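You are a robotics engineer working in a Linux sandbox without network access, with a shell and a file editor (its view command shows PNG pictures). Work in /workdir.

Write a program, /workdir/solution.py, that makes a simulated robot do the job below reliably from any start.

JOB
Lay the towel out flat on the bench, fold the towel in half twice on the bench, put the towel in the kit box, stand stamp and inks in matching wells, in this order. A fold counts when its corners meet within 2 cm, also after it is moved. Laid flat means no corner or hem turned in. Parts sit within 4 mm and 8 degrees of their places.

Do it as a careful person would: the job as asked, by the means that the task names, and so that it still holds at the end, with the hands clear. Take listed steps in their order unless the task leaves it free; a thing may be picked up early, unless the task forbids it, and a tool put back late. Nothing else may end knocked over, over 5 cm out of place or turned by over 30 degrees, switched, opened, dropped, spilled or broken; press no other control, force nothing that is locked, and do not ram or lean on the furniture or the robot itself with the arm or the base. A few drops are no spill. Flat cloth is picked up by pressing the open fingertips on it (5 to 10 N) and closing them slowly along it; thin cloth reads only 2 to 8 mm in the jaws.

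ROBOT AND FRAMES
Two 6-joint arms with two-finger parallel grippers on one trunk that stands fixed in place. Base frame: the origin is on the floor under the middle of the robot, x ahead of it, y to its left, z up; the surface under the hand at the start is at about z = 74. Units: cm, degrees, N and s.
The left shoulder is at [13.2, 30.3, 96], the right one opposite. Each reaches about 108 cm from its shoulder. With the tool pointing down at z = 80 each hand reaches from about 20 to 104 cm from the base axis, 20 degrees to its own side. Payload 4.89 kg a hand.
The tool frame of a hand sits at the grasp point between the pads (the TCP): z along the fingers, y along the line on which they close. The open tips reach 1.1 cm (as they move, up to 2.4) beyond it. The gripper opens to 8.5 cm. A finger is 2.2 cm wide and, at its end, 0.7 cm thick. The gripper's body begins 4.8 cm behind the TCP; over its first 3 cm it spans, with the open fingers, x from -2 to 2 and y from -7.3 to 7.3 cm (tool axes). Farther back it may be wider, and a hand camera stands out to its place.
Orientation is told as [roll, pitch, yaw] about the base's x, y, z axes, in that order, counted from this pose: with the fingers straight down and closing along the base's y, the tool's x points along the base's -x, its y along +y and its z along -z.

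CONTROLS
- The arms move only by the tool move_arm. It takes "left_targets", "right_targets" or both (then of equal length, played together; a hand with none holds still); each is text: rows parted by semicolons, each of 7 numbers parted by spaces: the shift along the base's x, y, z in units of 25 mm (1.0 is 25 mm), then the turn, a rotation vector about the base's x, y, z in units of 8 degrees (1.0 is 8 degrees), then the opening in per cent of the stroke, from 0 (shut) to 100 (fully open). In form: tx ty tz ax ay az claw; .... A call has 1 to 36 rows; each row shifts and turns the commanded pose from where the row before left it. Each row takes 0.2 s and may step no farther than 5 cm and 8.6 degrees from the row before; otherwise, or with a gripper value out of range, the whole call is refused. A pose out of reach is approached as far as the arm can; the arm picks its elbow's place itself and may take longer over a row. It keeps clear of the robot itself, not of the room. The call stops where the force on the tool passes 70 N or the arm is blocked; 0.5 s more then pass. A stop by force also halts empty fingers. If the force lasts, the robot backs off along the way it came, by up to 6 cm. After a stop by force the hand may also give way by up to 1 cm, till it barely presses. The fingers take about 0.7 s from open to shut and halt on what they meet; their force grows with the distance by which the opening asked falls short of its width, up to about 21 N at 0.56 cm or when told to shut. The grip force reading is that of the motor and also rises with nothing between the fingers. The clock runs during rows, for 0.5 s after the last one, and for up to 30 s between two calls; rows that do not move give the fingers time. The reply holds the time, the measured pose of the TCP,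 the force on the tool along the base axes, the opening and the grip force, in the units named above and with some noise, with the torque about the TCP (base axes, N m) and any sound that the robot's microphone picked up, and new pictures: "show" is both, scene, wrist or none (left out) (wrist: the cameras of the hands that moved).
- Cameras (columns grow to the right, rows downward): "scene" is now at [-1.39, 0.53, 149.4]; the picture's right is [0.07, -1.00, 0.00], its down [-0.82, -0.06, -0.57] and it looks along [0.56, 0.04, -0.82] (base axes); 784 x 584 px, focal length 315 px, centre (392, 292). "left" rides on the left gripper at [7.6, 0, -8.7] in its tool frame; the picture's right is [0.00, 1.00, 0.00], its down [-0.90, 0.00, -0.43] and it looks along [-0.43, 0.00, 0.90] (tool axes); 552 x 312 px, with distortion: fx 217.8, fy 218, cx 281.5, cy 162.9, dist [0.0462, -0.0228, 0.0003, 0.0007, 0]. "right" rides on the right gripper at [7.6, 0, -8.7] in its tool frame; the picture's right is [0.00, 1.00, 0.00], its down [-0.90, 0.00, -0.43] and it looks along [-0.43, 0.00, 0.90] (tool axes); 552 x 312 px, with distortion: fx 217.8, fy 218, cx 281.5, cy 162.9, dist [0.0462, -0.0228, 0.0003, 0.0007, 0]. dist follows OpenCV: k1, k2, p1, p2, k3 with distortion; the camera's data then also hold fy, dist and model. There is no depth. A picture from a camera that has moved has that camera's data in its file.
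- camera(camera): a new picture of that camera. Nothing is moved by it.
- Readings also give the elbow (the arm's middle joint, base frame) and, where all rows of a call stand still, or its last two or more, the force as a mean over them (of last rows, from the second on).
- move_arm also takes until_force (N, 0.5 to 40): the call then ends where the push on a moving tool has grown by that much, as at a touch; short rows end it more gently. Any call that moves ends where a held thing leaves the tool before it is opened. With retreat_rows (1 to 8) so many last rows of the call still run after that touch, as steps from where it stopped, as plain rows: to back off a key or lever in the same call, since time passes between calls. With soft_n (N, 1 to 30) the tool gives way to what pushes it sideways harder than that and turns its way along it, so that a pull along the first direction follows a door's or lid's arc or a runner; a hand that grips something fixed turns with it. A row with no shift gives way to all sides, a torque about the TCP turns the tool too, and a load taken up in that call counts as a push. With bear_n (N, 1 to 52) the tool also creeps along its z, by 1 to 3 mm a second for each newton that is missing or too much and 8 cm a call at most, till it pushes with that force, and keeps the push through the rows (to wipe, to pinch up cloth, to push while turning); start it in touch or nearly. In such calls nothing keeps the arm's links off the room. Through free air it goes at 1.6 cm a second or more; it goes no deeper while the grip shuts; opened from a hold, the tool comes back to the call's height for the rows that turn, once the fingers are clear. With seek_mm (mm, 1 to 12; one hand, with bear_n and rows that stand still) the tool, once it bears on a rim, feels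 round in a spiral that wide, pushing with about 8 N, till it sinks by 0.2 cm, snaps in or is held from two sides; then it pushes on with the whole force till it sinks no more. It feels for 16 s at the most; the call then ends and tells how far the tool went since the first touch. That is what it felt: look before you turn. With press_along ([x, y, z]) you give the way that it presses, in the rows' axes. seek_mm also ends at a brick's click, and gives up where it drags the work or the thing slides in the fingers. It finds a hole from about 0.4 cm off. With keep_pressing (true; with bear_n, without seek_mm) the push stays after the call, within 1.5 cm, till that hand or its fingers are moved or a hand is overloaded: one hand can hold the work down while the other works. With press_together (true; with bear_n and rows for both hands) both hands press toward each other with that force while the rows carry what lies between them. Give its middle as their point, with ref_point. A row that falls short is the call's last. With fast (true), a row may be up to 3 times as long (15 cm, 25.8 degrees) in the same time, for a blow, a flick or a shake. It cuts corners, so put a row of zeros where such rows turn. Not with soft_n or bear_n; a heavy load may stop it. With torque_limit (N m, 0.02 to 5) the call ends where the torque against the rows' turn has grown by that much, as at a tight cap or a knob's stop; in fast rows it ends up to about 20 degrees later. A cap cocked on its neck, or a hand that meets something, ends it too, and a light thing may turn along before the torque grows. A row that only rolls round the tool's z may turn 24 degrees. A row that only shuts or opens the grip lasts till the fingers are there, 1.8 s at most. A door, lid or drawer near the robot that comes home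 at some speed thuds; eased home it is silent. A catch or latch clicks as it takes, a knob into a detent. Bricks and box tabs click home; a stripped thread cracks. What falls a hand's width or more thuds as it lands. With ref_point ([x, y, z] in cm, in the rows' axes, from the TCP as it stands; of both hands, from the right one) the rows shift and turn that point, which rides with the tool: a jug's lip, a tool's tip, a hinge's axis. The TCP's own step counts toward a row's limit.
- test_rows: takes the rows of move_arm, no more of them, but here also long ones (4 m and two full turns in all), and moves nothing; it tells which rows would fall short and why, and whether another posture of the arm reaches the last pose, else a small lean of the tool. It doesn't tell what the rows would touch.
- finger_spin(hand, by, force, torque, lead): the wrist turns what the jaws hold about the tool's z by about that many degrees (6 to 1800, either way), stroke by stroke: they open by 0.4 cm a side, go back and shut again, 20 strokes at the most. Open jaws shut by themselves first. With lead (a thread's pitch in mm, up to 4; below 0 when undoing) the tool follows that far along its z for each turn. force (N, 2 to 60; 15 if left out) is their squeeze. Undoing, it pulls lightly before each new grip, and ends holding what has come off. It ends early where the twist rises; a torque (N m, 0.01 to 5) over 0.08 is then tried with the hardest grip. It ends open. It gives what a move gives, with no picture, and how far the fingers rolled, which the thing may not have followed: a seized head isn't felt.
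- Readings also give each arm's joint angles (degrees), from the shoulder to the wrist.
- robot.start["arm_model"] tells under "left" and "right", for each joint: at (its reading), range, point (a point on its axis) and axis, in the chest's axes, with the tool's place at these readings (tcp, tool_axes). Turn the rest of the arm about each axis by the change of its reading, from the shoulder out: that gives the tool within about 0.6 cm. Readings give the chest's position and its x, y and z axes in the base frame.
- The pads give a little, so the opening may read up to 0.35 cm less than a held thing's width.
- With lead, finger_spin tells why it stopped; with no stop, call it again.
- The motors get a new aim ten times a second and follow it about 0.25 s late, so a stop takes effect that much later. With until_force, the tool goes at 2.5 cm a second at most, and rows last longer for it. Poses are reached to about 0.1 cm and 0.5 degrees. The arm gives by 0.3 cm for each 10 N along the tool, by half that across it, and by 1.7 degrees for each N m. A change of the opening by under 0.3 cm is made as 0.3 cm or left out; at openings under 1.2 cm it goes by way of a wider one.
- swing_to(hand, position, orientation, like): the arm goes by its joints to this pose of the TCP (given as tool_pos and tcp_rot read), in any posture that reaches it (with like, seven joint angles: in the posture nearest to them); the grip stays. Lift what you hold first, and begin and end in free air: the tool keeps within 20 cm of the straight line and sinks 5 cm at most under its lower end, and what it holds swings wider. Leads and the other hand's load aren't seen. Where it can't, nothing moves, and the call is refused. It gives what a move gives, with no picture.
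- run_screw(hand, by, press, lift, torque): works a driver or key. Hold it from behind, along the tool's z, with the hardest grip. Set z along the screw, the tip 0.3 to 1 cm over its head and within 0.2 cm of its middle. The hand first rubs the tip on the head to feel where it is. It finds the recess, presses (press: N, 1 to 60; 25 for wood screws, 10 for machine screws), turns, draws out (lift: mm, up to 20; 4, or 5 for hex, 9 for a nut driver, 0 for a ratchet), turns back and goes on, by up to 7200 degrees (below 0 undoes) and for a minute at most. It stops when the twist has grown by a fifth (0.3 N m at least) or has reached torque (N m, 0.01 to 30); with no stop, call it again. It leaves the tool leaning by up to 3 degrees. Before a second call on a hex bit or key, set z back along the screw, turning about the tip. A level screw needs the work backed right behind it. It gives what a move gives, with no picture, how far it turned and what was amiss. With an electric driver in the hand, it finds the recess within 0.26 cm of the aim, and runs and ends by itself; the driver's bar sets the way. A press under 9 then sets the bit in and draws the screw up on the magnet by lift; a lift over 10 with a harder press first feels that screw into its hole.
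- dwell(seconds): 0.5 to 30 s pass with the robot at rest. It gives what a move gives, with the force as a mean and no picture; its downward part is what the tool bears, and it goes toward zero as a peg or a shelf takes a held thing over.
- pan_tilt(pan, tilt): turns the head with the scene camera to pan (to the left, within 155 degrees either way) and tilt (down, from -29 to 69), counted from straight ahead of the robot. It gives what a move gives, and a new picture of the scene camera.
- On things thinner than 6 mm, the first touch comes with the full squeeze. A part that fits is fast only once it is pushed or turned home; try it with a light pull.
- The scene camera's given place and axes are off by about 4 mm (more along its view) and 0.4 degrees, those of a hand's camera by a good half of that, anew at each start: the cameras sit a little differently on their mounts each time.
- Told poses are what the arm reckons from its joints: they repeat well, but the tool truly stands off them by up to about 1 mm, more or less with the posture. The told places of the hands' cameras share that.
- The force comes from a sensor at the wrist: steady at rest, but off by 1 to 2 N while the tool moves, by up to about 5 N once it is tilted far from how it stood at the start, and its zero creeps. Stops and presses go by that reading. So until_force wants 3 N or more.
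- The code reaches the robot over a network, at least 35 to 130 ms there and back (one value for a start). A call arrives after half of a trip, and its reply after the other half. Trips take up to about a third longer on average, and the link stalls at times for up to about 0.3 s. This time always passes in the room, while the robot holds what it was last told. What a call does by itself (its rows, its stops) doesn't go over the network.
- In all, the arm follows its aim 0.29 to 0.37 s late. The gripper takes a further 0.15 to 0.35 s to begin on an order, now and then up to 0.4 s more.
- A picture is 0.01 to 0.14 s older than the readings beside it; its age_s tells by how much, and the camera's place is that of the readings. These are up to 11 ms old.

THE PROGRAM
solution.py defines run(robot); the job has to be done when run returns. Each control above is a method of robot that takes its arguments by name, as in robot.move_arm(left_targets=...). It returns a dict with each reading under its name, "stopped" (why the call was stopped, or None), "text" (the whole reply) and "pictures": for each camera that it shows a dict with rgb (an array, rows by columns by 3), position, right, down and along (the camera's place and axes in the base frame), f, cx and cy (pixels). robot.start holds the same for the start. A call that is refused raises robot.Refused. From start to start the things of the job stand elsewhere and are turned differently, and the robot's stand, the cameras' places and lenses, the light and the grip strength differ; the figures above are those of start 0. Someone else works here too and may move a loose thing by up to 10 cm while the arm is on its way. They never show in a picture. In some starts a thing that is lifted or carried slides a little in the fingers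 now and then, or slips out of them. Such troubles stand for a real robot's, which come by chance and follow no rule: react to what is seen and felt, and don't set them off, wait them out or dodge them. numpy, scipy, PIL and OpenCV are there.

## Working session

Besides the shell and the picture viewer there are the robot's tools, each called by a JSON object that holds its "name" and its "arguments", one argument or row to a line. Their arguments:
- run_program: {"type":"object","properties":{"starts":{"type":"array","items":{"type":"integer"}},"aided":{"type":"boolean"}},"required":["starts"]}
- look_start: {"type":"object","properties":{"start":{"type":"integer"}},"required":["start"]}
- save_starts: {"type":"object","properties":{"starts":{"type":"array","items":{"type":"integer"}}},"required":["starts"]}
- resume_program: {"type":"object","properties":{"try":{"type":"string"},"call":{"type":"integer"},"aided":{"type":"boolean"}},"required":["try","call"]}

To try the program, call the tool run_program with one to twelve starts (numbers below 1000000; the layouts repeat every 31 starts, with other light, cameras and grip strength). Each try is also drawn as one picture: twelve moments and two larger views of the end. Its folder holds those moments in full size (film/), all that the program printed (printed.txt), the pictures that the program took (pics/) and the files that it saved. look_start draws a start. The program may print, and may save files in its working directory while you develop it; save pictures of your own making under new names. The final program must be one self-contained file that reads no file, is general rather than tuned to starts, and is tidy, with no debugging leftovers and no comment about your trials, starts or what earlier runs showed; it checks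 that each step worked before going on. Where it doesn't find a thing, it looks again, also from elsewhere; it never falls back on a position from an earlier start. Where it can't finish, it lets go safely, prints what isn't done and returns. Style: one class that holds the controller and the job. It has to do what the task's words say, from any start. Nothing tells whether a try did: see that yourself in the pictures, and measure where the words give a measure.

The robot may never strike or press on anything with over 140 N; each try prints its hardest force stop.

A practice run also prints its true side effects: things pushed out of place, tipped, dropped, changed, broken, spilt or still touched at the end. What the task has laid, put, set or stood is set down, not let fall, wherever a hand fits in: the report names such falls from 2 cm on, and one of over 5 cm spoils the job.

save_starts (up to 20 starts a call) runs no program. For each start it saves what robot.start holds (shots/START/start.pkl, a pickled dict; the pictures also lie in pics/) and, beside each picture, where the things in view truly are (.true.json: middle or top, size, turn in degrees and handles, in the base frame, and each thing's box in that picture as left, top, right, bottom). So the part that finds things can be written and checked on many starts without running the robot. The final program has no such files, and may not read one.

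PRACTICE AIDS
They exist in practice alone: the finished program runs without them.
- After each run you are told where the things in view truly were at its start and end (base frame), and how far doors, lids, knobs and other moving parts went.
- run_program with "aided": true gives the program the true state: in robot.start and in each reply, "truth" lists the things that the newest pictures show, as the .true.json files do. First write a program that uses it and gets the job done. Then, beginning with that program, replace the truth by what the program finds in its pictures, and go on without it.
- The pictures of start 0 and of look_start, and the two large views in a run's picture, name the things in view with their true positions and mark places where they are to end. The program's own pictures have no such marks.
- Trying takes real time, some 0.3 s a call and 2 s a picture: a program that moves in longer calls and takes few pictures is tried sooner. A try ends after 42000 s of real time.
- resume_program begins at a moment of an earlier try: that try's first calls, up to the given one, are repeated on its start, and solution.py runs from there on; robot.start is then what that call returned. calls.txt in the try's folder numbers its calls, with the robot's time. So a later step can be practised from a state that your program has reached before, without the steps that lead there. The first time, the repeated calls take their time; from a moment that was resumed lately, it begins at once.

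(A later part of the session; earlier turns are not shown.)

{"name": "resume_program", "arguments": {
  "try": "125_start25",
  "call": 162,
  "aided": true
}}

```text
start 25: the program ran to its end; ended at 439 s after 22 calls; force stops 0; side effects: none; picture: runs/126_start25/film.png
truly, at the start (base frame, cm): towel middle [76.7, 16.5, 76.3], its own corners [[73.8, 28.4, 74.1], [82.9, 17.0, 74.1], [65.1, 9.1, 74.1], [75.8, 28.2, 74.4]], 16% lying open; bench top [82.3, -39.5, 74.0], turned -90.0 degrees; kit box top [58.8, -31.2, 74.5], turned -90.0 degrees; dot stamp middle [60.2, -56.6, 77.6], turned 173.0 degrees; red ink pot middle [66.8, -57.3, 76.9], turned -97.0 degrees; yellow ink pot middle [53.7, -55.8, 76.9], turned -97.0 degrees; green ink pot middle [48.0, -56.3, 76.9], turned -50.0 degrees; blue ink pot middle [73.3, -58.1, 76.9], turned -97.0 degrees; kit box middle [58.8, -34.5, 75.8], turned -90.0 degrees; ink tray middle [60.2, -56.6, 74.5], turned -97.0 degrees
truly, at the end (base frame, cm): towel middle [62.7, -32.5, 75.7], its own corners [[47.0, -38.9, 74.6], [63.3, -26.9, 74.6], [64.6, -25.8, 74.6], [47.4, -39.7, 74.6]], 27% lying open; bench top [82.3, -39.5, 74.0], turned -90.0 degrees; kit box top [58.8, -31.2, 74.5], turned -90.0 degrees; dot stamp middle [60.2, -56.6, 77.6], turned 173.0 degrees; red ink pot middle [66.8, -57.3, 76.9], turned -97.0 degrees; yellow ink pot middle [53.7, -55.8, 76.9], turned -97.0 degrees; green ink pot middle [48.0, -56.3, 76.9], turned -50.0 degrees; blue ink pot middle [73.3, -58.1, 76.9], turned -97.0 degrees; kit box middle [58.8, -34.5, 75.8], turned -90.0 degrees; ink tray middle [60.2, -56.6, 74.5], turned -97.0 degrees
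PLAN wall [54.8, 7.3, 95.0]>[59,-24,90] c0.7 sense 1/1 span 18.3 drop 14.5 [-90,-7,-7,10] [-90,0,0,-10]
K bx.pin 12 len  0.8  0.1 -0.1  0.4 out -0.4  0.1 -0.1 -0.3 at 14.4 20.4 z  0.0  0.2  0.4  0.4 | 1.0/1.1 | top 2.4 w 0.24 0.88
K bx.hang 15 len  2.3  2.3 -2.3 -2.5 out -2.1 -3.5  3.5  3.7 at 17.2 17.1 | 28.5/28.9 | top 21.9 w 0.24 0.21
K bx.see 22 len -7.0 -6.0  6.0  6.8 out -2.4 -3.7  3.7  3.3 at  8.4 16.8 z  0.5  0.5  0.5  0.5 | 22.1/22.1 | top 5.7 w 1.78 8.47
V bx 22 sides 24.8 17.1 30.6 20.1 miss  0.3  0.5  0.3  3.6 stray 2.0 area 497 cut 0 depth -2.9
EXC RuntimeError: the towel hangs over the wall of the box
```

```bash
cd /workdir; python3 dev/lq.py
```

```text
(no output)
```

View /workdir/tmp/a.png

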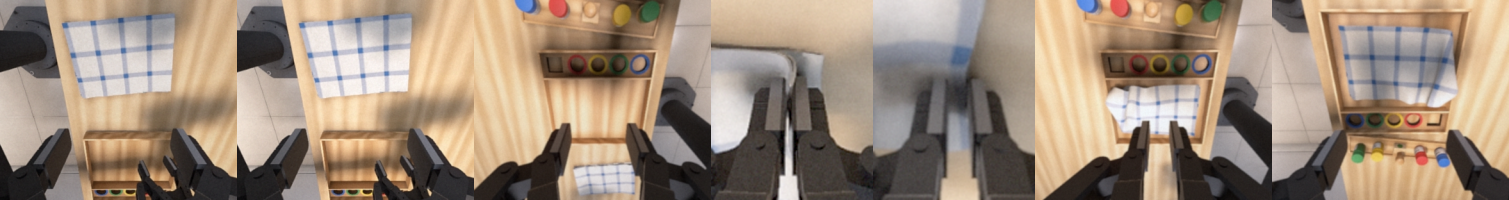

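```bash
cd /workdir && cat > dev/bx.py <<'E'
import sys,glob,re,numpy as np
np.set_printoptions(precision=1,suppress=True,sign=' ')
for f in sorted(sum((glob.glob(f'runs/{r}_*/log.txt') for r in sys.argv[1:]),[])):
    last={}
    for l in open(f):
        m=re.match(r'>> K (\w+\.\w+) (\d+) len (.*) out (.*) at (\S+) +(\S+).*\| (\S+) \| top (\S+) w (.*)',l)
        if not m: continue
        last[m[1]]=d=dict(len=np.float64(m[3].split())+float(m[5]),out=np.float64(m[4].split()),gap=m[7],top=m[8],w=m[9])
        if m[1]=='bx.see':
            p,h=last['bx.pin'],last['bx.hang']; dl=d['len']-p['len']; do=d['out']-p['out']
            print(f[5:-8].ljust(12),'dlen',dl-dl[3],'dout',do-do[3],p['gap'],'>',d['gap'],'top',p['top'],'w',p['w'],'>',h['w'])
E
python3 dev/bx.py '1[0-2]?'
```

```text
104_start62  dlen [ 1.3 -0.2 -0.   0. ] dout [-0.3  0.5  0.5  0. ] 4.3/4.4 > 3.0/3.4 top 2.6 w 0.65 0.72 > 0.3 0.3
104_start67  dlen [ 1.   0.4  0.6  0. ] dout [ 0.1  1.1  0.1  0. ] 2.3/2.8 > 2.6/3.2 top 2.8 w 0.49 0.38 > 0.49 0.38
104_start70  dlen [ 2.1  0.3  1.   0. ] dout [-1.2 -0.3  0.9  0. ] 7.3/7.4 > 5.2/5.5 top 2.9 w 0.43 0.65 > 0.43 0.31
104_start71  dlen [-0.3  2.8  1.   0. ] dout [ 2.   1.4  2.4  0. ] 4.4/4.4 > 19.0/19.0 top 2.8 w 0.65 1.08 > 0.43 0.32
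104_start71  dlen [-1.9 -0.5  3.5  0. ] dout [-0.1 -6.8 -5.4  0. ] 3.1/3.3 > 10.0/10.0 top 2.5 w 0.72 0.43 > 0.25 0.36
104_start79  dlen [-0.6  1.4  1.   0. ] dout [ 0.2  3.3  1.7  0. ] 4.2/4.3 > 15.6/15.6 top 2.6 w 0.53 0.24 > 0.53 0.24
104_start87  dlen [ 1.   0.2  0.2  0. ] dout [-1.2 -0.2 -0.2  0. ] 1.9/1.9 > 1.0/1.7 top 2.0 w 0.82 0.43 > 0.7 0.39
104_start88  dlen [ 1.6  1.1  1.7  0. ] dout [-1.  -0.5 -1.9  0. ] 1.8/1.9 > 2.3/2.3 top 2.6 w 0.68 1.21 > 0.41 1.21
104_start91  dlen [ 4.2  7.2 -1.2  0. ] dout [ 5.7  0.3  9.1  0. ] 5.7/5.7 > 14.2/14.2 top 2.6 w 0.6 0.65 > 0.31 0.24
105_start25  dlen [ 0.3  0.3  0.3  0. ] dout [ 0.1  0.4 -0.   0. ] 2.5/2.5 > 2.6/2.7 top 2.3 w 0.8 0.45 > 0.35 0.45
125_start25  dlen [ 1.6  0.9  1.   0. ] dout [-1.9 -1.1 -0.5  0. ] 1.0/1.1 > 2.1/2.2 top 2.3 w 0.73 0.35 > 0.28 0.35
```

```bash
cd /workdir && diff -r src src_bak_125; ls; wc -l src/*
```

```text
diff -r src/00_head.py src_bak_125/00_head.py
48c48
< GRIP_INSETS = {1: 2.2, 2: 2.2, 4: 3.2}      # of a pinch from the end of a crease, by the layers
---
> GRIP_INSET = 2.2                # of a pinch from the end of a crease
56c56
< BAY_REACH = 7.0                 # from the middle of the bay to where the crease is let go
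---
> BAY_REACH = 11.0                # from the middle of the bay to where the crease is let go
diff -r src/60_fold.py src_bak_125/60_fold.py
21c21
<         """The line to lift a towel by: its middle line, or its closed side once it has four layers.
---
>         """The line to lift a towel by: its middle line, or its last crease once it has four layers.
26,34c26,35
<         return SimpleNamespace(middle=centre + ahead * self.toward(heading), heading=heading,
<                                layers=layers, sense=int(layers == 4), width=width, depth=depth,
<                                span=width - 2 * GRIP_INSETS[layers], drop=depth - CREASE_BITES[layers])
< 
<     def crease_after(self, plan):
<         """The next line to lift the towel by, once it is halved as planned."""
<         crease, turn = plan.crease, 90 if plan.crease.layers == 1 else -90 * plan.sense
<         return self.crease_at(self.middle_on(crease, plan.berth), plan.berth.heading + turn,
<                               crease.width, crease.depth, 2 * crease.layers)
---
>         return SimpleNamespace(middle=centre + ahead * self.toward(heading), heading=heading, layers=layers,
>                                sense=int(layers == 4), span=width - 2 * GRIP_INSET, depth=depth,
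>                                drop=depth - CREASE_BITES[layers])
> 
>     def crease_after(self, crease, berth):
>         """The next line to lift the towel by, once it is halved onto a berth."""
>         centre, long, wide = self.middle_on(crease, berth), crease.depth, crease.span + 2 * GRIP_INSET
>         if crease.layers == 1:
>             return self.crease_at(centre, berth.heading + 90, wide, long, 2)
>         return self.crease_at(centre, berth.heading, long, wide, 4)
46c47
<         crease = self.crease_of(shape, self.crease_after(plan).heading, 2)
---
>         crease = self.crease_of(shape, plan.berth.heading + 90, 2)
62c63
<         middle = crease.middle + (crease.width / 2 - DAB_INSET) * self.toward(crease.heading - 90)
---
>         middle = crease.middle + (crease.span / 2 + GRIP_INSET - DAB_INSET) * self.toward(crease.heading - 90)
89,90c90
<         shape = self.checked(self.find_towel(36), PAD_LONG, PAD_TOLERANCE)
<         return self.crease_of(shape, self.crease_after(plan).heading, 4)
---
>         return self.crease_of(self.checked(self.find_towel(36), PAD_LONG, PAD_TOLERANCE), plan.berth.heading, 4)
106c106
<         self.release_ridge(5.0 if crease.layers == 2 else 1.8)
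---
>         self.release_ridge()
120c120
<                 for skip in (0, 1) for way in (-self.box.across, self.box.across)]
---
>                 for skip in (0, 1) for way in (-self.box.along, self.box.along)]
153,154c153,154
<         patch = (PATCH * [run + bite, crease.width] + [(bite - run) / 2, 0]) @ [way, along]
<         again = self.middle_on(crease, SimpleNamespace(end=ends, heading=heading))
---
>         patch = (PATCH * [run + bite, crease.span + 2 * GRIP_INSET] + [(bite - run) / 2, 0]) @ [way, along]
>         again = self.crease_after(crease, SimpleNamespace(end=ends, heading=heading)).middle
229c229
<                     sequel = self.easiest_lift(self.crease_after(plan), min(budget - plan.cost, 25.0), False)
---
>                     sequel = self.easiest_lift(self.crease_after(crease, berth), min(budget - plan.cost, 25.0), False)
332c332
<     def release_ridge(self, opening):
---
>     def release_ridge(self):
337c337
<                    for hand, pose in poses.items()}, step=2.0, opening=opening)
---
>                    for hand, pose in poses.items()}, step=2.0, opening=5.0)
__pycache__
dev
pics
runs
shots
solution.py
src
src_bak_104
src_bak_125
start0
tmp
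   151 src/00_head.py
   301 src/10_arm.py
   165 src/20_see.py
   210 src/30_survey.py
   193 src/40_towel_see.py
   445 src/50_towel_hold.py
   116 src/55_smooth.py
   338 src/60_fold.py
   193 src/70_parts.py
  2112 total
```

```bash
cd /workdir && cat src/00_head.py src/10_arm.py
```

```text
"""Lay a towel flat, fold it twice, put it in the kit box, then seat the stamp and the inks.

Units are cm, degrees and N, in the base frame.  A hand's pose is six numbers: the point where
its shut fingertips meet, its yaw, and its lean (a level vector toward which the fingers point,
as long as the angle by which they leave the vertical).
"""
from itertools import combinations, permutations, product
from types import SimpleNamespace

import cv2
import numpy as np
from scipy import ndimage
from scipy.spatial.transform import Rotation

HANDS = ("left", "right")
SIDE = {"left": 1.0, "right": -1.0}
OTHER = {"left": "right", "right": "left"}
NEAR, FAR = -1, 1               # the towel's two long sides, and the ways toward them

BENCH_Z = 74.0
STROKE = 8.5                    # widest opening of the jaws
TIP = 2.4                       # from the TCP to the shut fingertips
CAMERA_MOUNT = (-7.6, 0.0, 8.7 + TIP)   # a hand's camera, from its fingertips
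FINGERTIP_HALVES = (0.9, 0.5)   # of the end face of the shut fingers
WRIST_RANGE = 168.0
MAX_LEAN = 42.0                 # at the bench; with more, the forearm comes down on things
TRUNK_FRONT = 26.0              # a wrist stays ahead of this
NEAREST_HOLD = 32.0             # a crease is carried no nearer to an arm's base
ARM_GAP = 2.5                   # least room between the two arms
ROOM = (15.0, 135.0, -105.0, 115.0)     # x and y bounds of the bench map
WOOD = np.array([1.17, 1.0, 0.815])     # the bench's colour in a balanced picture
WOOD_WARMTH = 0.35

TOWEL_LONG, TOWEL_SHORT = 47.3, 34.4
TOWEL_AREA = TOWEL_LONG * TOWEL_SHORT
TOWEL_DIAGONAL = float(np.hypot(TOWEL_LONG, TOWEL_SHORT))
PAD_LONG, PAD_SHORT = TOWEL_LONG / 2, TOWEL_SHORT / 2      # the towel, folded twice
FIRM = 0.135                    # jaws narrower than this hold cloth by its very edge
DOUBLED = 0.225                 # jaws wider than this hold more than one layer
FOURFOLD = 0.285                # jaws wider than this hold four layers
WEDGED = 0.62                   # jaws wider than this have cloth standing across them
OUTLINE_STEP = 0.2
PATCH = np.array(list(product(np.linspace(-0.5, 0.5, 9), repeat=2)))    # points all over a unit square
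BITES = (2.6, 3.0, 3.8, 4.8)    # how much of a corner a pinch takes in, try after try
TRAIL_WIDTHS = (7, 10, 13, 14, 14, 12, 10, 8, 6)    # room beside a trailed towel, tail to head
FLING = ((-24, 0), (-16, 0), (-8, 0), (0, 0), (0, -2), (-7, -9), (-14, -17), (-17, -20))    # ahead, up
HOVER = 0.12                    # of a smoothing finger above the cloth
GRIP_INSETS = {1: 2.2, 2: 2.2, 4: 3.2}      # of a pinch from the end of a crease, by the layers
RIDGE_OPENING, WIDE_OPENING, RIDGE_FORCE = 4.6, 8.2, 10
CREASE_BITES = {1: 2.3, 2: 5.5, 4: 3.3}     # how much of a crease is in the jaws, by the towel's layers
PAD_THICKNESS = 0.4
ROUGH_TOLERANCE, STRIP_TOLERANCE, PAD_TOLERANCE = 3.0, 2.0, 2.0
DABS = np.arange(-6.6, 6.7, 2.2)            # along each half of the first fold
DAB_INSET = 1.3                 # of a dab from the edge of a fold
TAUTNESS = 0.014                # by this share a carried crease is stretched
BAY_REACH = 7.0                 # from the middle of the bay to where the crease is let go
BRINK_ROOM = 28.0               # cloth can hang before a bench that is this far from the robot
# How a lifted crease comes down.  Each stage gives the way still to go and the height, both as
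# a share of the hanging length and some cm, and then the tilt of the hands.
OVER_BRINK = ((1, 7, 1, 2, 0), (1, 6, 0.45, 0, 0), (0.6, 3, 0.37, 0, 20), (0.25, 3, 0, 2.5, 30), (0, 0, 0, 1.3, 30))
OVER_WALL = ((1, 7, 1, 1.5, 0), (1, 0, 1, -0.5, 0), (0.2, 0.5, 0.36, 0, 0), (0, 0, 0, 1.5, 0))
WITH_SWING = ((1, 15, 1, 2, 0), (1, -3, 1, -6, 15), (0, 0, 0, 1.2, 30))
SWING = ((0.39, 0), (0, 0), (0.5, 0.125), (1, 1))      # shares ahead and down

WELL_PITCH, STAMP_PITCH = 5.4, 5.8
WELL_Z = BENCH_Z + 2.3          # top of the insert that holds the wells
RING_RADIUS = 2.47
CAP_RADIUS = 1.8
POT_HEIGHT = 4.9
STAMP_SIDE, BLOCK_HEIGHT, STAMP_HEIGHT = 3.8, 2.7, 6.3
KNOB_RADIUS = 1.28
TRAY_Z = BENCH_Z + 0.5          # floor of the tray, and of the box
BOX_HALF, BOX_DEPTH = 14.5, 3.1
BAY_HALVES = np.array([13.8, 10.5])     # of the box's compartment for the towel
INKS = ("red", "yellow", "green", "blue")
PART_HEIGHT = {"stamp": STAMP_HEIGHT, **dict.fromkeys(INKS, POT_HEIGHT)}
GRIP_HEIGHT = {"stamp": BLOCK_HEIGHT, **dict.fromkeys(INKS, 2.4)}    # fingertips above a part's foot


class KitJob:
    """Controls the two arms and carries out the job."""

    def __init__(self, robot):
        self.robot = robot
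        self.state = dict(robot.start)
        self.opening = {hand: self.state[hand + "_grip_width"] for hand in HANDS}
        self.arms = {hand: self.measure_arm(robot.start["arm_model"][hand]) for hand in HANDS}
        self.mount_error = {"left": np.zeros(3), "right": np.zeros(3), "scene": np.zeros(3)}
        self.wood_seen = {camera: [] for camera in self.mount_error}
        self.bench = None
        self.box = None
        self.box_home = None
        self.parts = {}
        self.done = []
        self.site = None
        self.towel_near = None
        self.misses = []
        self.laid = []

    # ------------------------------------------------------------------ small geometry

    @staticmethod
    def changed(record, **fields):
        return SimpleNamespace(**{**vars(record), **fields})

    @staticmethod
    def unit(vector):
        vector = np.asarray(vector, float)
        return vector / np.maximum(np.linalg.norm(vector, axis=-1, keepdims=True), 1e-9)

    @staticmethod
    def heading(vector):
        return float(np.degrees(np.arctan2(vector[1], vector[0])))

    @staticmethod
    def toward(degrees):
        return np.array([np.cos(np.radians(degrees)), np.sin(np.radians(degrees))])

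    @staticmethod
    def leftward(vector):
        return np.array([-vector[1], vector[0]])

    @staticmethod
    def wrap(degrees, period=360.0):
        return (degrees + period / 2) % period - period / 2

    @staticmethod
    def gap(a, b):
        return float(np.linalg.norm(np.asarray(a)[:2] - np.asarray(b)[:2]))

    @staticmethod
    def at(point, z, yaw, lean=(0.0, 0.0)):
        return np.array([point[0], point[1], z, yaw, lean[0], lean[1]], float)

    @staticmethod
    def shifted(pose, by=(0.0, 0.0), z=None):
        pose = np.array(pose, float)
        pose[:2] += by
        if z is not None:
            pose[2] = z
        return pose

    @staticmethod
    def raised(pose, by):
        return pose + [0, 0, by, 0, 0, 0]

    def arc(self, first, last, profile):
        """Poses between two others, each given by its share of the way and its height."""
        return [self.shifted(first + share * (last - first), z=BENCH_Z + height)
                for share, height in profile]

    # ------------------------------------------------------------------ arm model

    def measure_arm(self, model):
        """Link lengths and offsets of one arm, from the robot's own description."""
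        points = np.array(model["point"]) + self.state["chest position"]
        normal = np.array(model["axis"][1])
        base, shoulder, _, elbow, wrist, _, flange = points

        def in_plane(vector):
            return np.linalg.norm(vector - normal * (vector @ normal))

        tcp = np.array(model["tcp"]) + self.state["chest position"]
        knuckle = (flange - wrist) @ model["axis"][5]
        return SimpleNamespace(
            base=base, upper=in_plane(elbow - shoulder), fore=in_plane(wrist - elbow),
            offset=(points[5] - base) @ normal, knuckle=abs(knuckle),
            hand=abs((tcp - wrist) @ model["axis"][6]) + TIP)

    @staticmethod
    def turn_of(pose):
        lean = Rotation.from_rotvec([pose[5], -pose[4], 0.0], degrees=True)
        return lean * Rotation.from_euler("z", pose[3], degrees=True)

    def fingers_of(self, pose):
        angle = np.radians(np.hypot(pose[4], pose[5]))
        return np.append(np.sin(angle) * self.unit(pose[4:6]), -np.cos(angle))

    def pose_of(self, tip, turn):
        fingers = turn.apply([0.0, 0.0, -1.0])
        lean = np.degrees(np.arccos(np.clip(-fingers[2], -1, 1))) * self.unit(fingers[:2])
        pose = self.at(tip, tip[2], 0.0, lean)
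        pose[3] = (self.turn_of(pose).inv() * turn).as_rotvec(degrees=True)[2]
        return pose

    def pose(self, hand):
        """The hand's present pose, with its yaw counted the way that the wrist can turn."""
        turn = Rotation.from_euler("xyz", self.state[hand + "_tcp_rot"], degrees=True)
        tip = self.state[hand + "_tool_pos"] + turn.apply([0.0, 0.0, -TIP])
        return self.unwound(hand, self.pose_of(tip, turn))

    def unwound(self, hand, pose):
        joints = self.posture(hand, pose)
        about = joints.bearing + joints.twist
        return self.at(pose, pose[2], about + self.wrap(pose[3] - about), pose[4:6])

    def posture(self, hand, pose):
        """Where the arm's joints are for a pose, and how much reach it has to spare."""
        arm = self.arms[hand]
        fingers = self.fingers_of(pose)
        knuckle = pose[:3] - arm.hand * fingers
        out = (knuckle - arm.base)[:2]
        skew = np.arcsin(np.clip(arm.offset / np.linalg.norm(out), -1, 1))
        bearing = self.heading(out) - np.degrees(skew)
        ahead = np.append(self.toward(bearing), 0.0)
        normal = np.append(self.toward(bearing + 90), 0.0)
        forward = self.unit(np.cross(fingers, normal))
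        corner = knuckle - arm.knuckle * forward
        wrist = corner - arm.offset * normal
        span = np.linalg.norm(wrist - arm.base)
        cosine = (arm.upper ** 2 + span ** 2 - arm.fore ** 2) / (2 * arm.upper * span)
        rise = np.arctan2(wrist[2] - arm.base[2], (wrist - arm.base) @ ahead)
        rise += np.arccos(np.clip(cosine, -1, 1))
        elbow = arm.base + arm.upper * (np.cos(rise) * ahead + [0.0, 0.0, np.sin(rise)])
        return SimpleNamespace(bearing=bearing, spare=arm.upper + arm.fore - span, elbow=elbow,
                               wrist=wrist, corner=corner, knuckle=knuckle,
                               inboard=arm.offset * normal,
                               cramped=span < 25 or (wrist - arm.base) @ ahead < 15,
                               twist=-self.heading(self.turn_of(pose).inv().apply(forward)))

    def reachable(self, hand, pose):
        return self.posture(hand, pose).spare >= 0.7

    def comfortable(self, hand, pose, spare=1.2):
        """Whether the arm takes a pose with room to spare, in its joints and from the wall."""
        joints = self.posture(hand, pose)
        return (joints.spare >= spare and abs(joints.twist) < WRIST_RANGE and not joints.cramped
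                and not self.overhang(hand, pose))

    def overhang(self, hand, pose):
        """By how much a hand is too near the bench's far edge, where a wall may stand."""
        if self.bench is None or pose[:2] @ self.bench.back < self.bench.depth - 35:
            return 0.0
        joints = self.posture(hand, pose)
        bulges = pose[:3] + self.turn_of(pose).apply([CAMERA_MOUNT, (0, 3, 8), (0, -3, 8)])
        bulges = np.vstack([bulges, joints.knuckle, joints.corner])
        return max((bulges[:, :2] @ self.bench.back).max() + 6.0 - self.bench.depth, 0.0)

    def allowed(self, hand, pose):
        """The nearest pose that is within reach and clear of the wall."""
        pose = self.leaned(hand, pose)
        excess = self.overhang(hand, pose)
        return self.shifted(pose, -excess * self.bench.back) if excess else pose

    def leaned(self, hand, pose, way=None):
        """The pose, leaning just as far as the arm needs (outward unless told), else drawn in."""
        if self.reachable(hand, pose):
            return pose
        outward = self.unit(pose[:2] - self.arms[hand].base[:2])
        way = outward if way is None else way
        along, most = pose[4:6] @ way, np.clip(MAX_LEAN + pose[2] - BENCH_Z - 2, MAX_LEAN, 76)
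        room = max(np.sqrt(max(along ** 2 + most ** 2 - pose[4:6] @ pose[4:6], 0)) - along, 0)

        def eased(amount):
            inward, lean = -max(amount - room, 0) * outward, min(amount, room) * way
            return pose + [*inward, 0, 0, *lean]

        low, high = 0.0, room + 30
        for _ in range(9):
            middle = (low + high) / 2
            low, high = (low, middle) if self.reachable(hand, eased(middle)) else (middle, high)
        return eased(high)

    def body(self, hand, pose, opening):
        """Spheres (x, y, z, radius) that cover the arm and its hand."""
        joints, base = self.posture(hand, pose), self.arms[hand].base
        turn = self.turn_of(pose)
        camera_side, closing, back = turn.apply([[-1, 0, 0], [0, 1, 0], [0, 0, 1]])
        tip, inboard = pose[:3], joints.inboard
        limbs = [(base + inboard, joints.elbow + inboard, 7.5),
                 (joints.elbow + inboard, joints.elbow, 7.5),
                 (joints.elbow, joints.wrist, 5.0),
                 (joints.wrist - 0.1 * inboard, joints.corner, 5.0),
                 (1.2 * joints.corner - 0.2 * joints.knuckle, joints.knuckle, 4.7),
                 (joints.knuckle + 2 * back, tip + 11 * back, 4.7),
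                 (tip + 11.5 * back - 2.5 * camera_side, tip + 12 * back + 8 * camera_side, 3.0)]
        for sign in (-1, 1):
            root = tip + 8 * back + sign * (2.5 + 0.3 * opening) * closing
            limbs.append((tip + back + sign * opening / 2 * closing, root, 2.2))
        spheres = []
        for start, end, radius in limbs:
            count = int(np.linalg.norm(end - start) / (0.6 * radius)) + 2
            spheres += [[*centre, radius] for centre in np.linspace(start, end, count)]
        return np.array(spheres)

    def headroom(self, pose, opening):
        """How far a hand, apart from its fingertips, stays above the bench and what is on it."""
        half = opening / 2
        stations = [(1.1, half + 1.3, 3.0), (2.0, half + 3.0, 5.0), (2.0, 6.4 + 0.22 * half, 8.5),
                    (4.3, 2.5, 11.0)]
        outline = ndimage.zoom(stations, (2.5, 1), order=1)
        points = [(a * x, b * y, z) for x, y, z in outline for a in (-1, 1) for b in (-1, 1)]
        points += [(x, y, z) for x, z in ((-5.5, 10.0), (-9.8, 11.0)) for y in (-2.4, 2.4)]
        points = pose[:3] + self.turn_of(pose).apply(points)
        return float((points[:, 2] - self.ground(points, 1.0)).min())

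    def ground(self, points, radius):
        """The height of what lies under these points, or this near to them."""
        return np.select([self.depth_in_bay(points) > radius, self.depth_in_box(points) > -radius,
                          self.clearance(points) < radius, self.on_bench(points) > -radius],
                         [TRAY_Z, TRAY_Z + BOX_DEPTH, TRAY_Z + STAMP_HEIGHT, BENCH_Z])

    def manageable(self, hand, pose, before=None):
        """Whether the arm takes a pose clear of everything, without unwinding its wrist on the way."""
        joints = self.posture(hand, pose)
        if joints.spare < 0.9 or before is not None and abs(joints.twist - self.posture(hand, before).twist) > 180:
            return False
        bulges = np.array([joints.knuckle, joints.corner, joints.wrist])
        return (joints.knuckle[0] > TRUNK_FRONT and self.comfortable(hand, pose, 0.9)
                and self.gap(joints.knuckle, self.arms[hand].base) > NEAREST_HOLD
                and (pose[2] > BENCH_Z + 15 or self.headroom(pose, 2.0) > 0.7
                     and (bulges[:, 2] - self.ground(bulges, 8.0)).min() > 9))

    def room_between(self, poses, opening=4.0):
        """The clear distance between the two arms at these poses."""
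        return self.apart(*(self.body(hand, poses[hand], opening) for hand in HANDS))

    @staticmethod
    def apart(first, second):
        distance = np.linalg.norm(first[:, None, :3] - second[None, :, :3], axis=2)
        return float((distance - first[:, None, 3] - second[None, :, 3]).min())

    def cheapest(self, options, opening):
        """Of each hand's options (a pose and a cost), the best that keep the arms apart, or None."""
        bodies = {}
        for choice in sorted(product(*options.values()), key=lambda both: sum(o.cost for o in both)):
            for hand, option in zip(options, choice):
                if id(option) not in bodies:
                    bodies[id(option)] = self.body(hand, option.pose, opening)
            if len(choice) == 1 or self.apart(*(bodies[id(option)] for option in choice)) > ARM_GAP:
                return dict(zip(options, choice))
        return None

    # ------------------------------------------------------------------ motion

    def call(self, control, **arguments):
        reply = getattr(self.robot, control)(**arguments)
        self.state.update(reply)
        return reply

    def send(self, rows, **options):
        targets = {hand + "_targets": "; ".join(" ".join(f"{value:.4f}" for value in row)
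                                                for row in own) for hand, own in rows.items()}
        return self.call("move_arm", **targets, **options)

    def rows_along(self, hand, poses):
        turns = Rotation.concatenate([self.turn_of(pose) for pose in poses])
        tcp = poses[:, :3] - TIP * turns.apply([0.0, 0.0, -1.0])
        steps = (turns[1:] * turns[:-1].inv()).as_rotvec(degrees=True)
        claw = np.full(len(steps), np.clip(100 * self.opening[hand] / STROKE, 0, 100))
        return np.column_stack([np.diff(tcp, axis=0) / 2.5, steps / 8, claw])

    def timed(self, paths, step, ease):
        """Turn waypoints into one pose a row, in step for both hands and smoothed over `ease`."""
        routes = {}
        for hand, waypoints in paths.items():
            stops = [self.pose(hand)]
            stops += [self.unwound(hand, self.allowed(hand, pose)) for pose in waypoints]
            legs = [np.linspace(a, b, 13)[1:] for a, b in zip(stops, stops[1:])]
            routes[hand] = np.array(stops[:1] + [self.allowed(hand, p) for p in np.vstack(legs)])
        effort = 1e-6
        for hand, route in routes.items():
            rows = self.rows_along(hand, route)
            effort = np.maximum(effort, np.linalg.norm(rows[:, :3], axis=1) * 2.5 / step)
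            effort = np.maximum(effort, np.linalg.norm(rows[:, 3:6], axis=1))
        clock = np.concatenate([[0.0], np.cumsum(effort)])
        ticks = np.linspace(0.0, clock[-1], int(np.ceil(clock[-1])) + 1)
        ticks = np.pad(ticks, ease - 1, mode="edge")
        window = np.ones(ease) / ease
        return {hand: np.column_stack([np.convolve(np.interp(ticks, clock, column), window, "valid")
                                       for column in route.T]) for hand, route in routes.items()}

    def move(self, paths, step=4.5, ease=2, opening=None, **options):
        """Lead each hand through its waypoints.  True if nothing stopped it and it got there."""
        if opening is not None:
            self.opening.update({hand: opening for hand in paths})
        routes = self.timed(paths, step, ease)
        for first in range(0, len(next(iter(routes.values()))) - 1, 35):
            rows = {}
            for hand, route in routes.items():
                part = route[first + 1:first + 36]
                part = part + np.outer(np.linspace(1, 0, len(part) + 1)[1:],
                                       self.pose(hand) - route[first])
                rows[hand] = self.rows_along(hand, np.vstack([self.pose(hand), part, part[-1]]))
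            try:
                if self.send(rows, **options)["stopped"]:
                    return False
            except self.robot.Refused:
                return False
        return all(np.linalg.norm(self.pose(hand)[:3] - route[-1, :3]) < 1.5
                   for hand, route in routes.items())

    def play(self, paths, counts, **options):
        """Lead each hand through its waypoints in one call, with so many rows to each."""
        clock, rows = np.cumsum([0, *counts]), {}
        for hand, path in paths.items():
            columns = [np.interp(range(clock[-1] + 1), clock, column)
                       for column in np.vstack([self.pose(hand), path]).T]
            rows[hand] = self.rows_along(hand, np.column_stack(columns))
        return self.send(rows, **options)

    def go(self, paths, **options):
        """A move that has to arrive."""
        if not self.move(paths, **options):
            raise RuntimeError(self.state["stopped"] or "a hand did not get to its place")

    def set_jaws(self, hands, opening):
        self.opening.update({hand: opening for hand in hands})
        self.send({hand: [[0, 0, 0, 0, 0, 0, 100 * opening / STROKE]] for hand in hands})

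    def width(self, hand):
        return self.state[hand + "_grip_width"]

    def risen(self, hand, z):
        """The hand's pose, upright and at least this high."""
        pose = self.pose(hand)
        return self.at(pose, max(pose[2], z), pose[3])

    def travel(self, goals, over=BENCH_Z + 12, **options):
        """Take empty hands to their goals, high enough to pass over all that is on the bench."""
        def paths():
            return {hand: [self.risen(hand, over), self.shifted(goal, z=max(goal[2], over)), goal]
                    for hand, goal in goals.items()}

        if len(goals) == 1:
            self.make_way(*paths().popitem())
        if not self.move(paths(), **options):
            if self.state["stopped"]:
                raise RuntimeError(self.state["stopped"])
            self.park(*(hand for hand in HANDS if hand not in self.holding()))
            self.go(paths(), **options)

    def make_way(self, hand, waypoints):
        """Park the idle arm, as far out as need be, if it stands in the way of the working one."""
        idle, stops = OTHER[hand], [self.pose(hand), *waypoints]
        poses = np.vstack([np.linspace(a, b, 5) for a, b in zip(stops, stops[1:])])
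        swept = np.vstack([self.body(hand, self.leaned(hand, pose), STROKE) for pose in poses])

        def room(pose):
            return min(self.apart(swept, self.body(idle, pose, STROKE)), 6)

        if room(self.pose(idle)) < 6 and idle not in self.holding():
            spots = [self.shifted(self.parked(idle), [-out / 3, SIDE[idle] * out]) for out in (0, 10, 20)]
            self.go({idle: [self.risen(idle, BENCH_Z + 14), max(spots, key=room)]})

    def parked(self, hand):
        aside = 14.0 if hand == "left" else 4.0
        return self.at(self.arms[hand].base[:2] + [42.0, aside], BENCH_Z + 26, 0.0)

    def park(self, *hands):
        self.go({hand: [self.risen(hand, BENCH_Z + 14), self.parked(hand)] for hand in hands})
```

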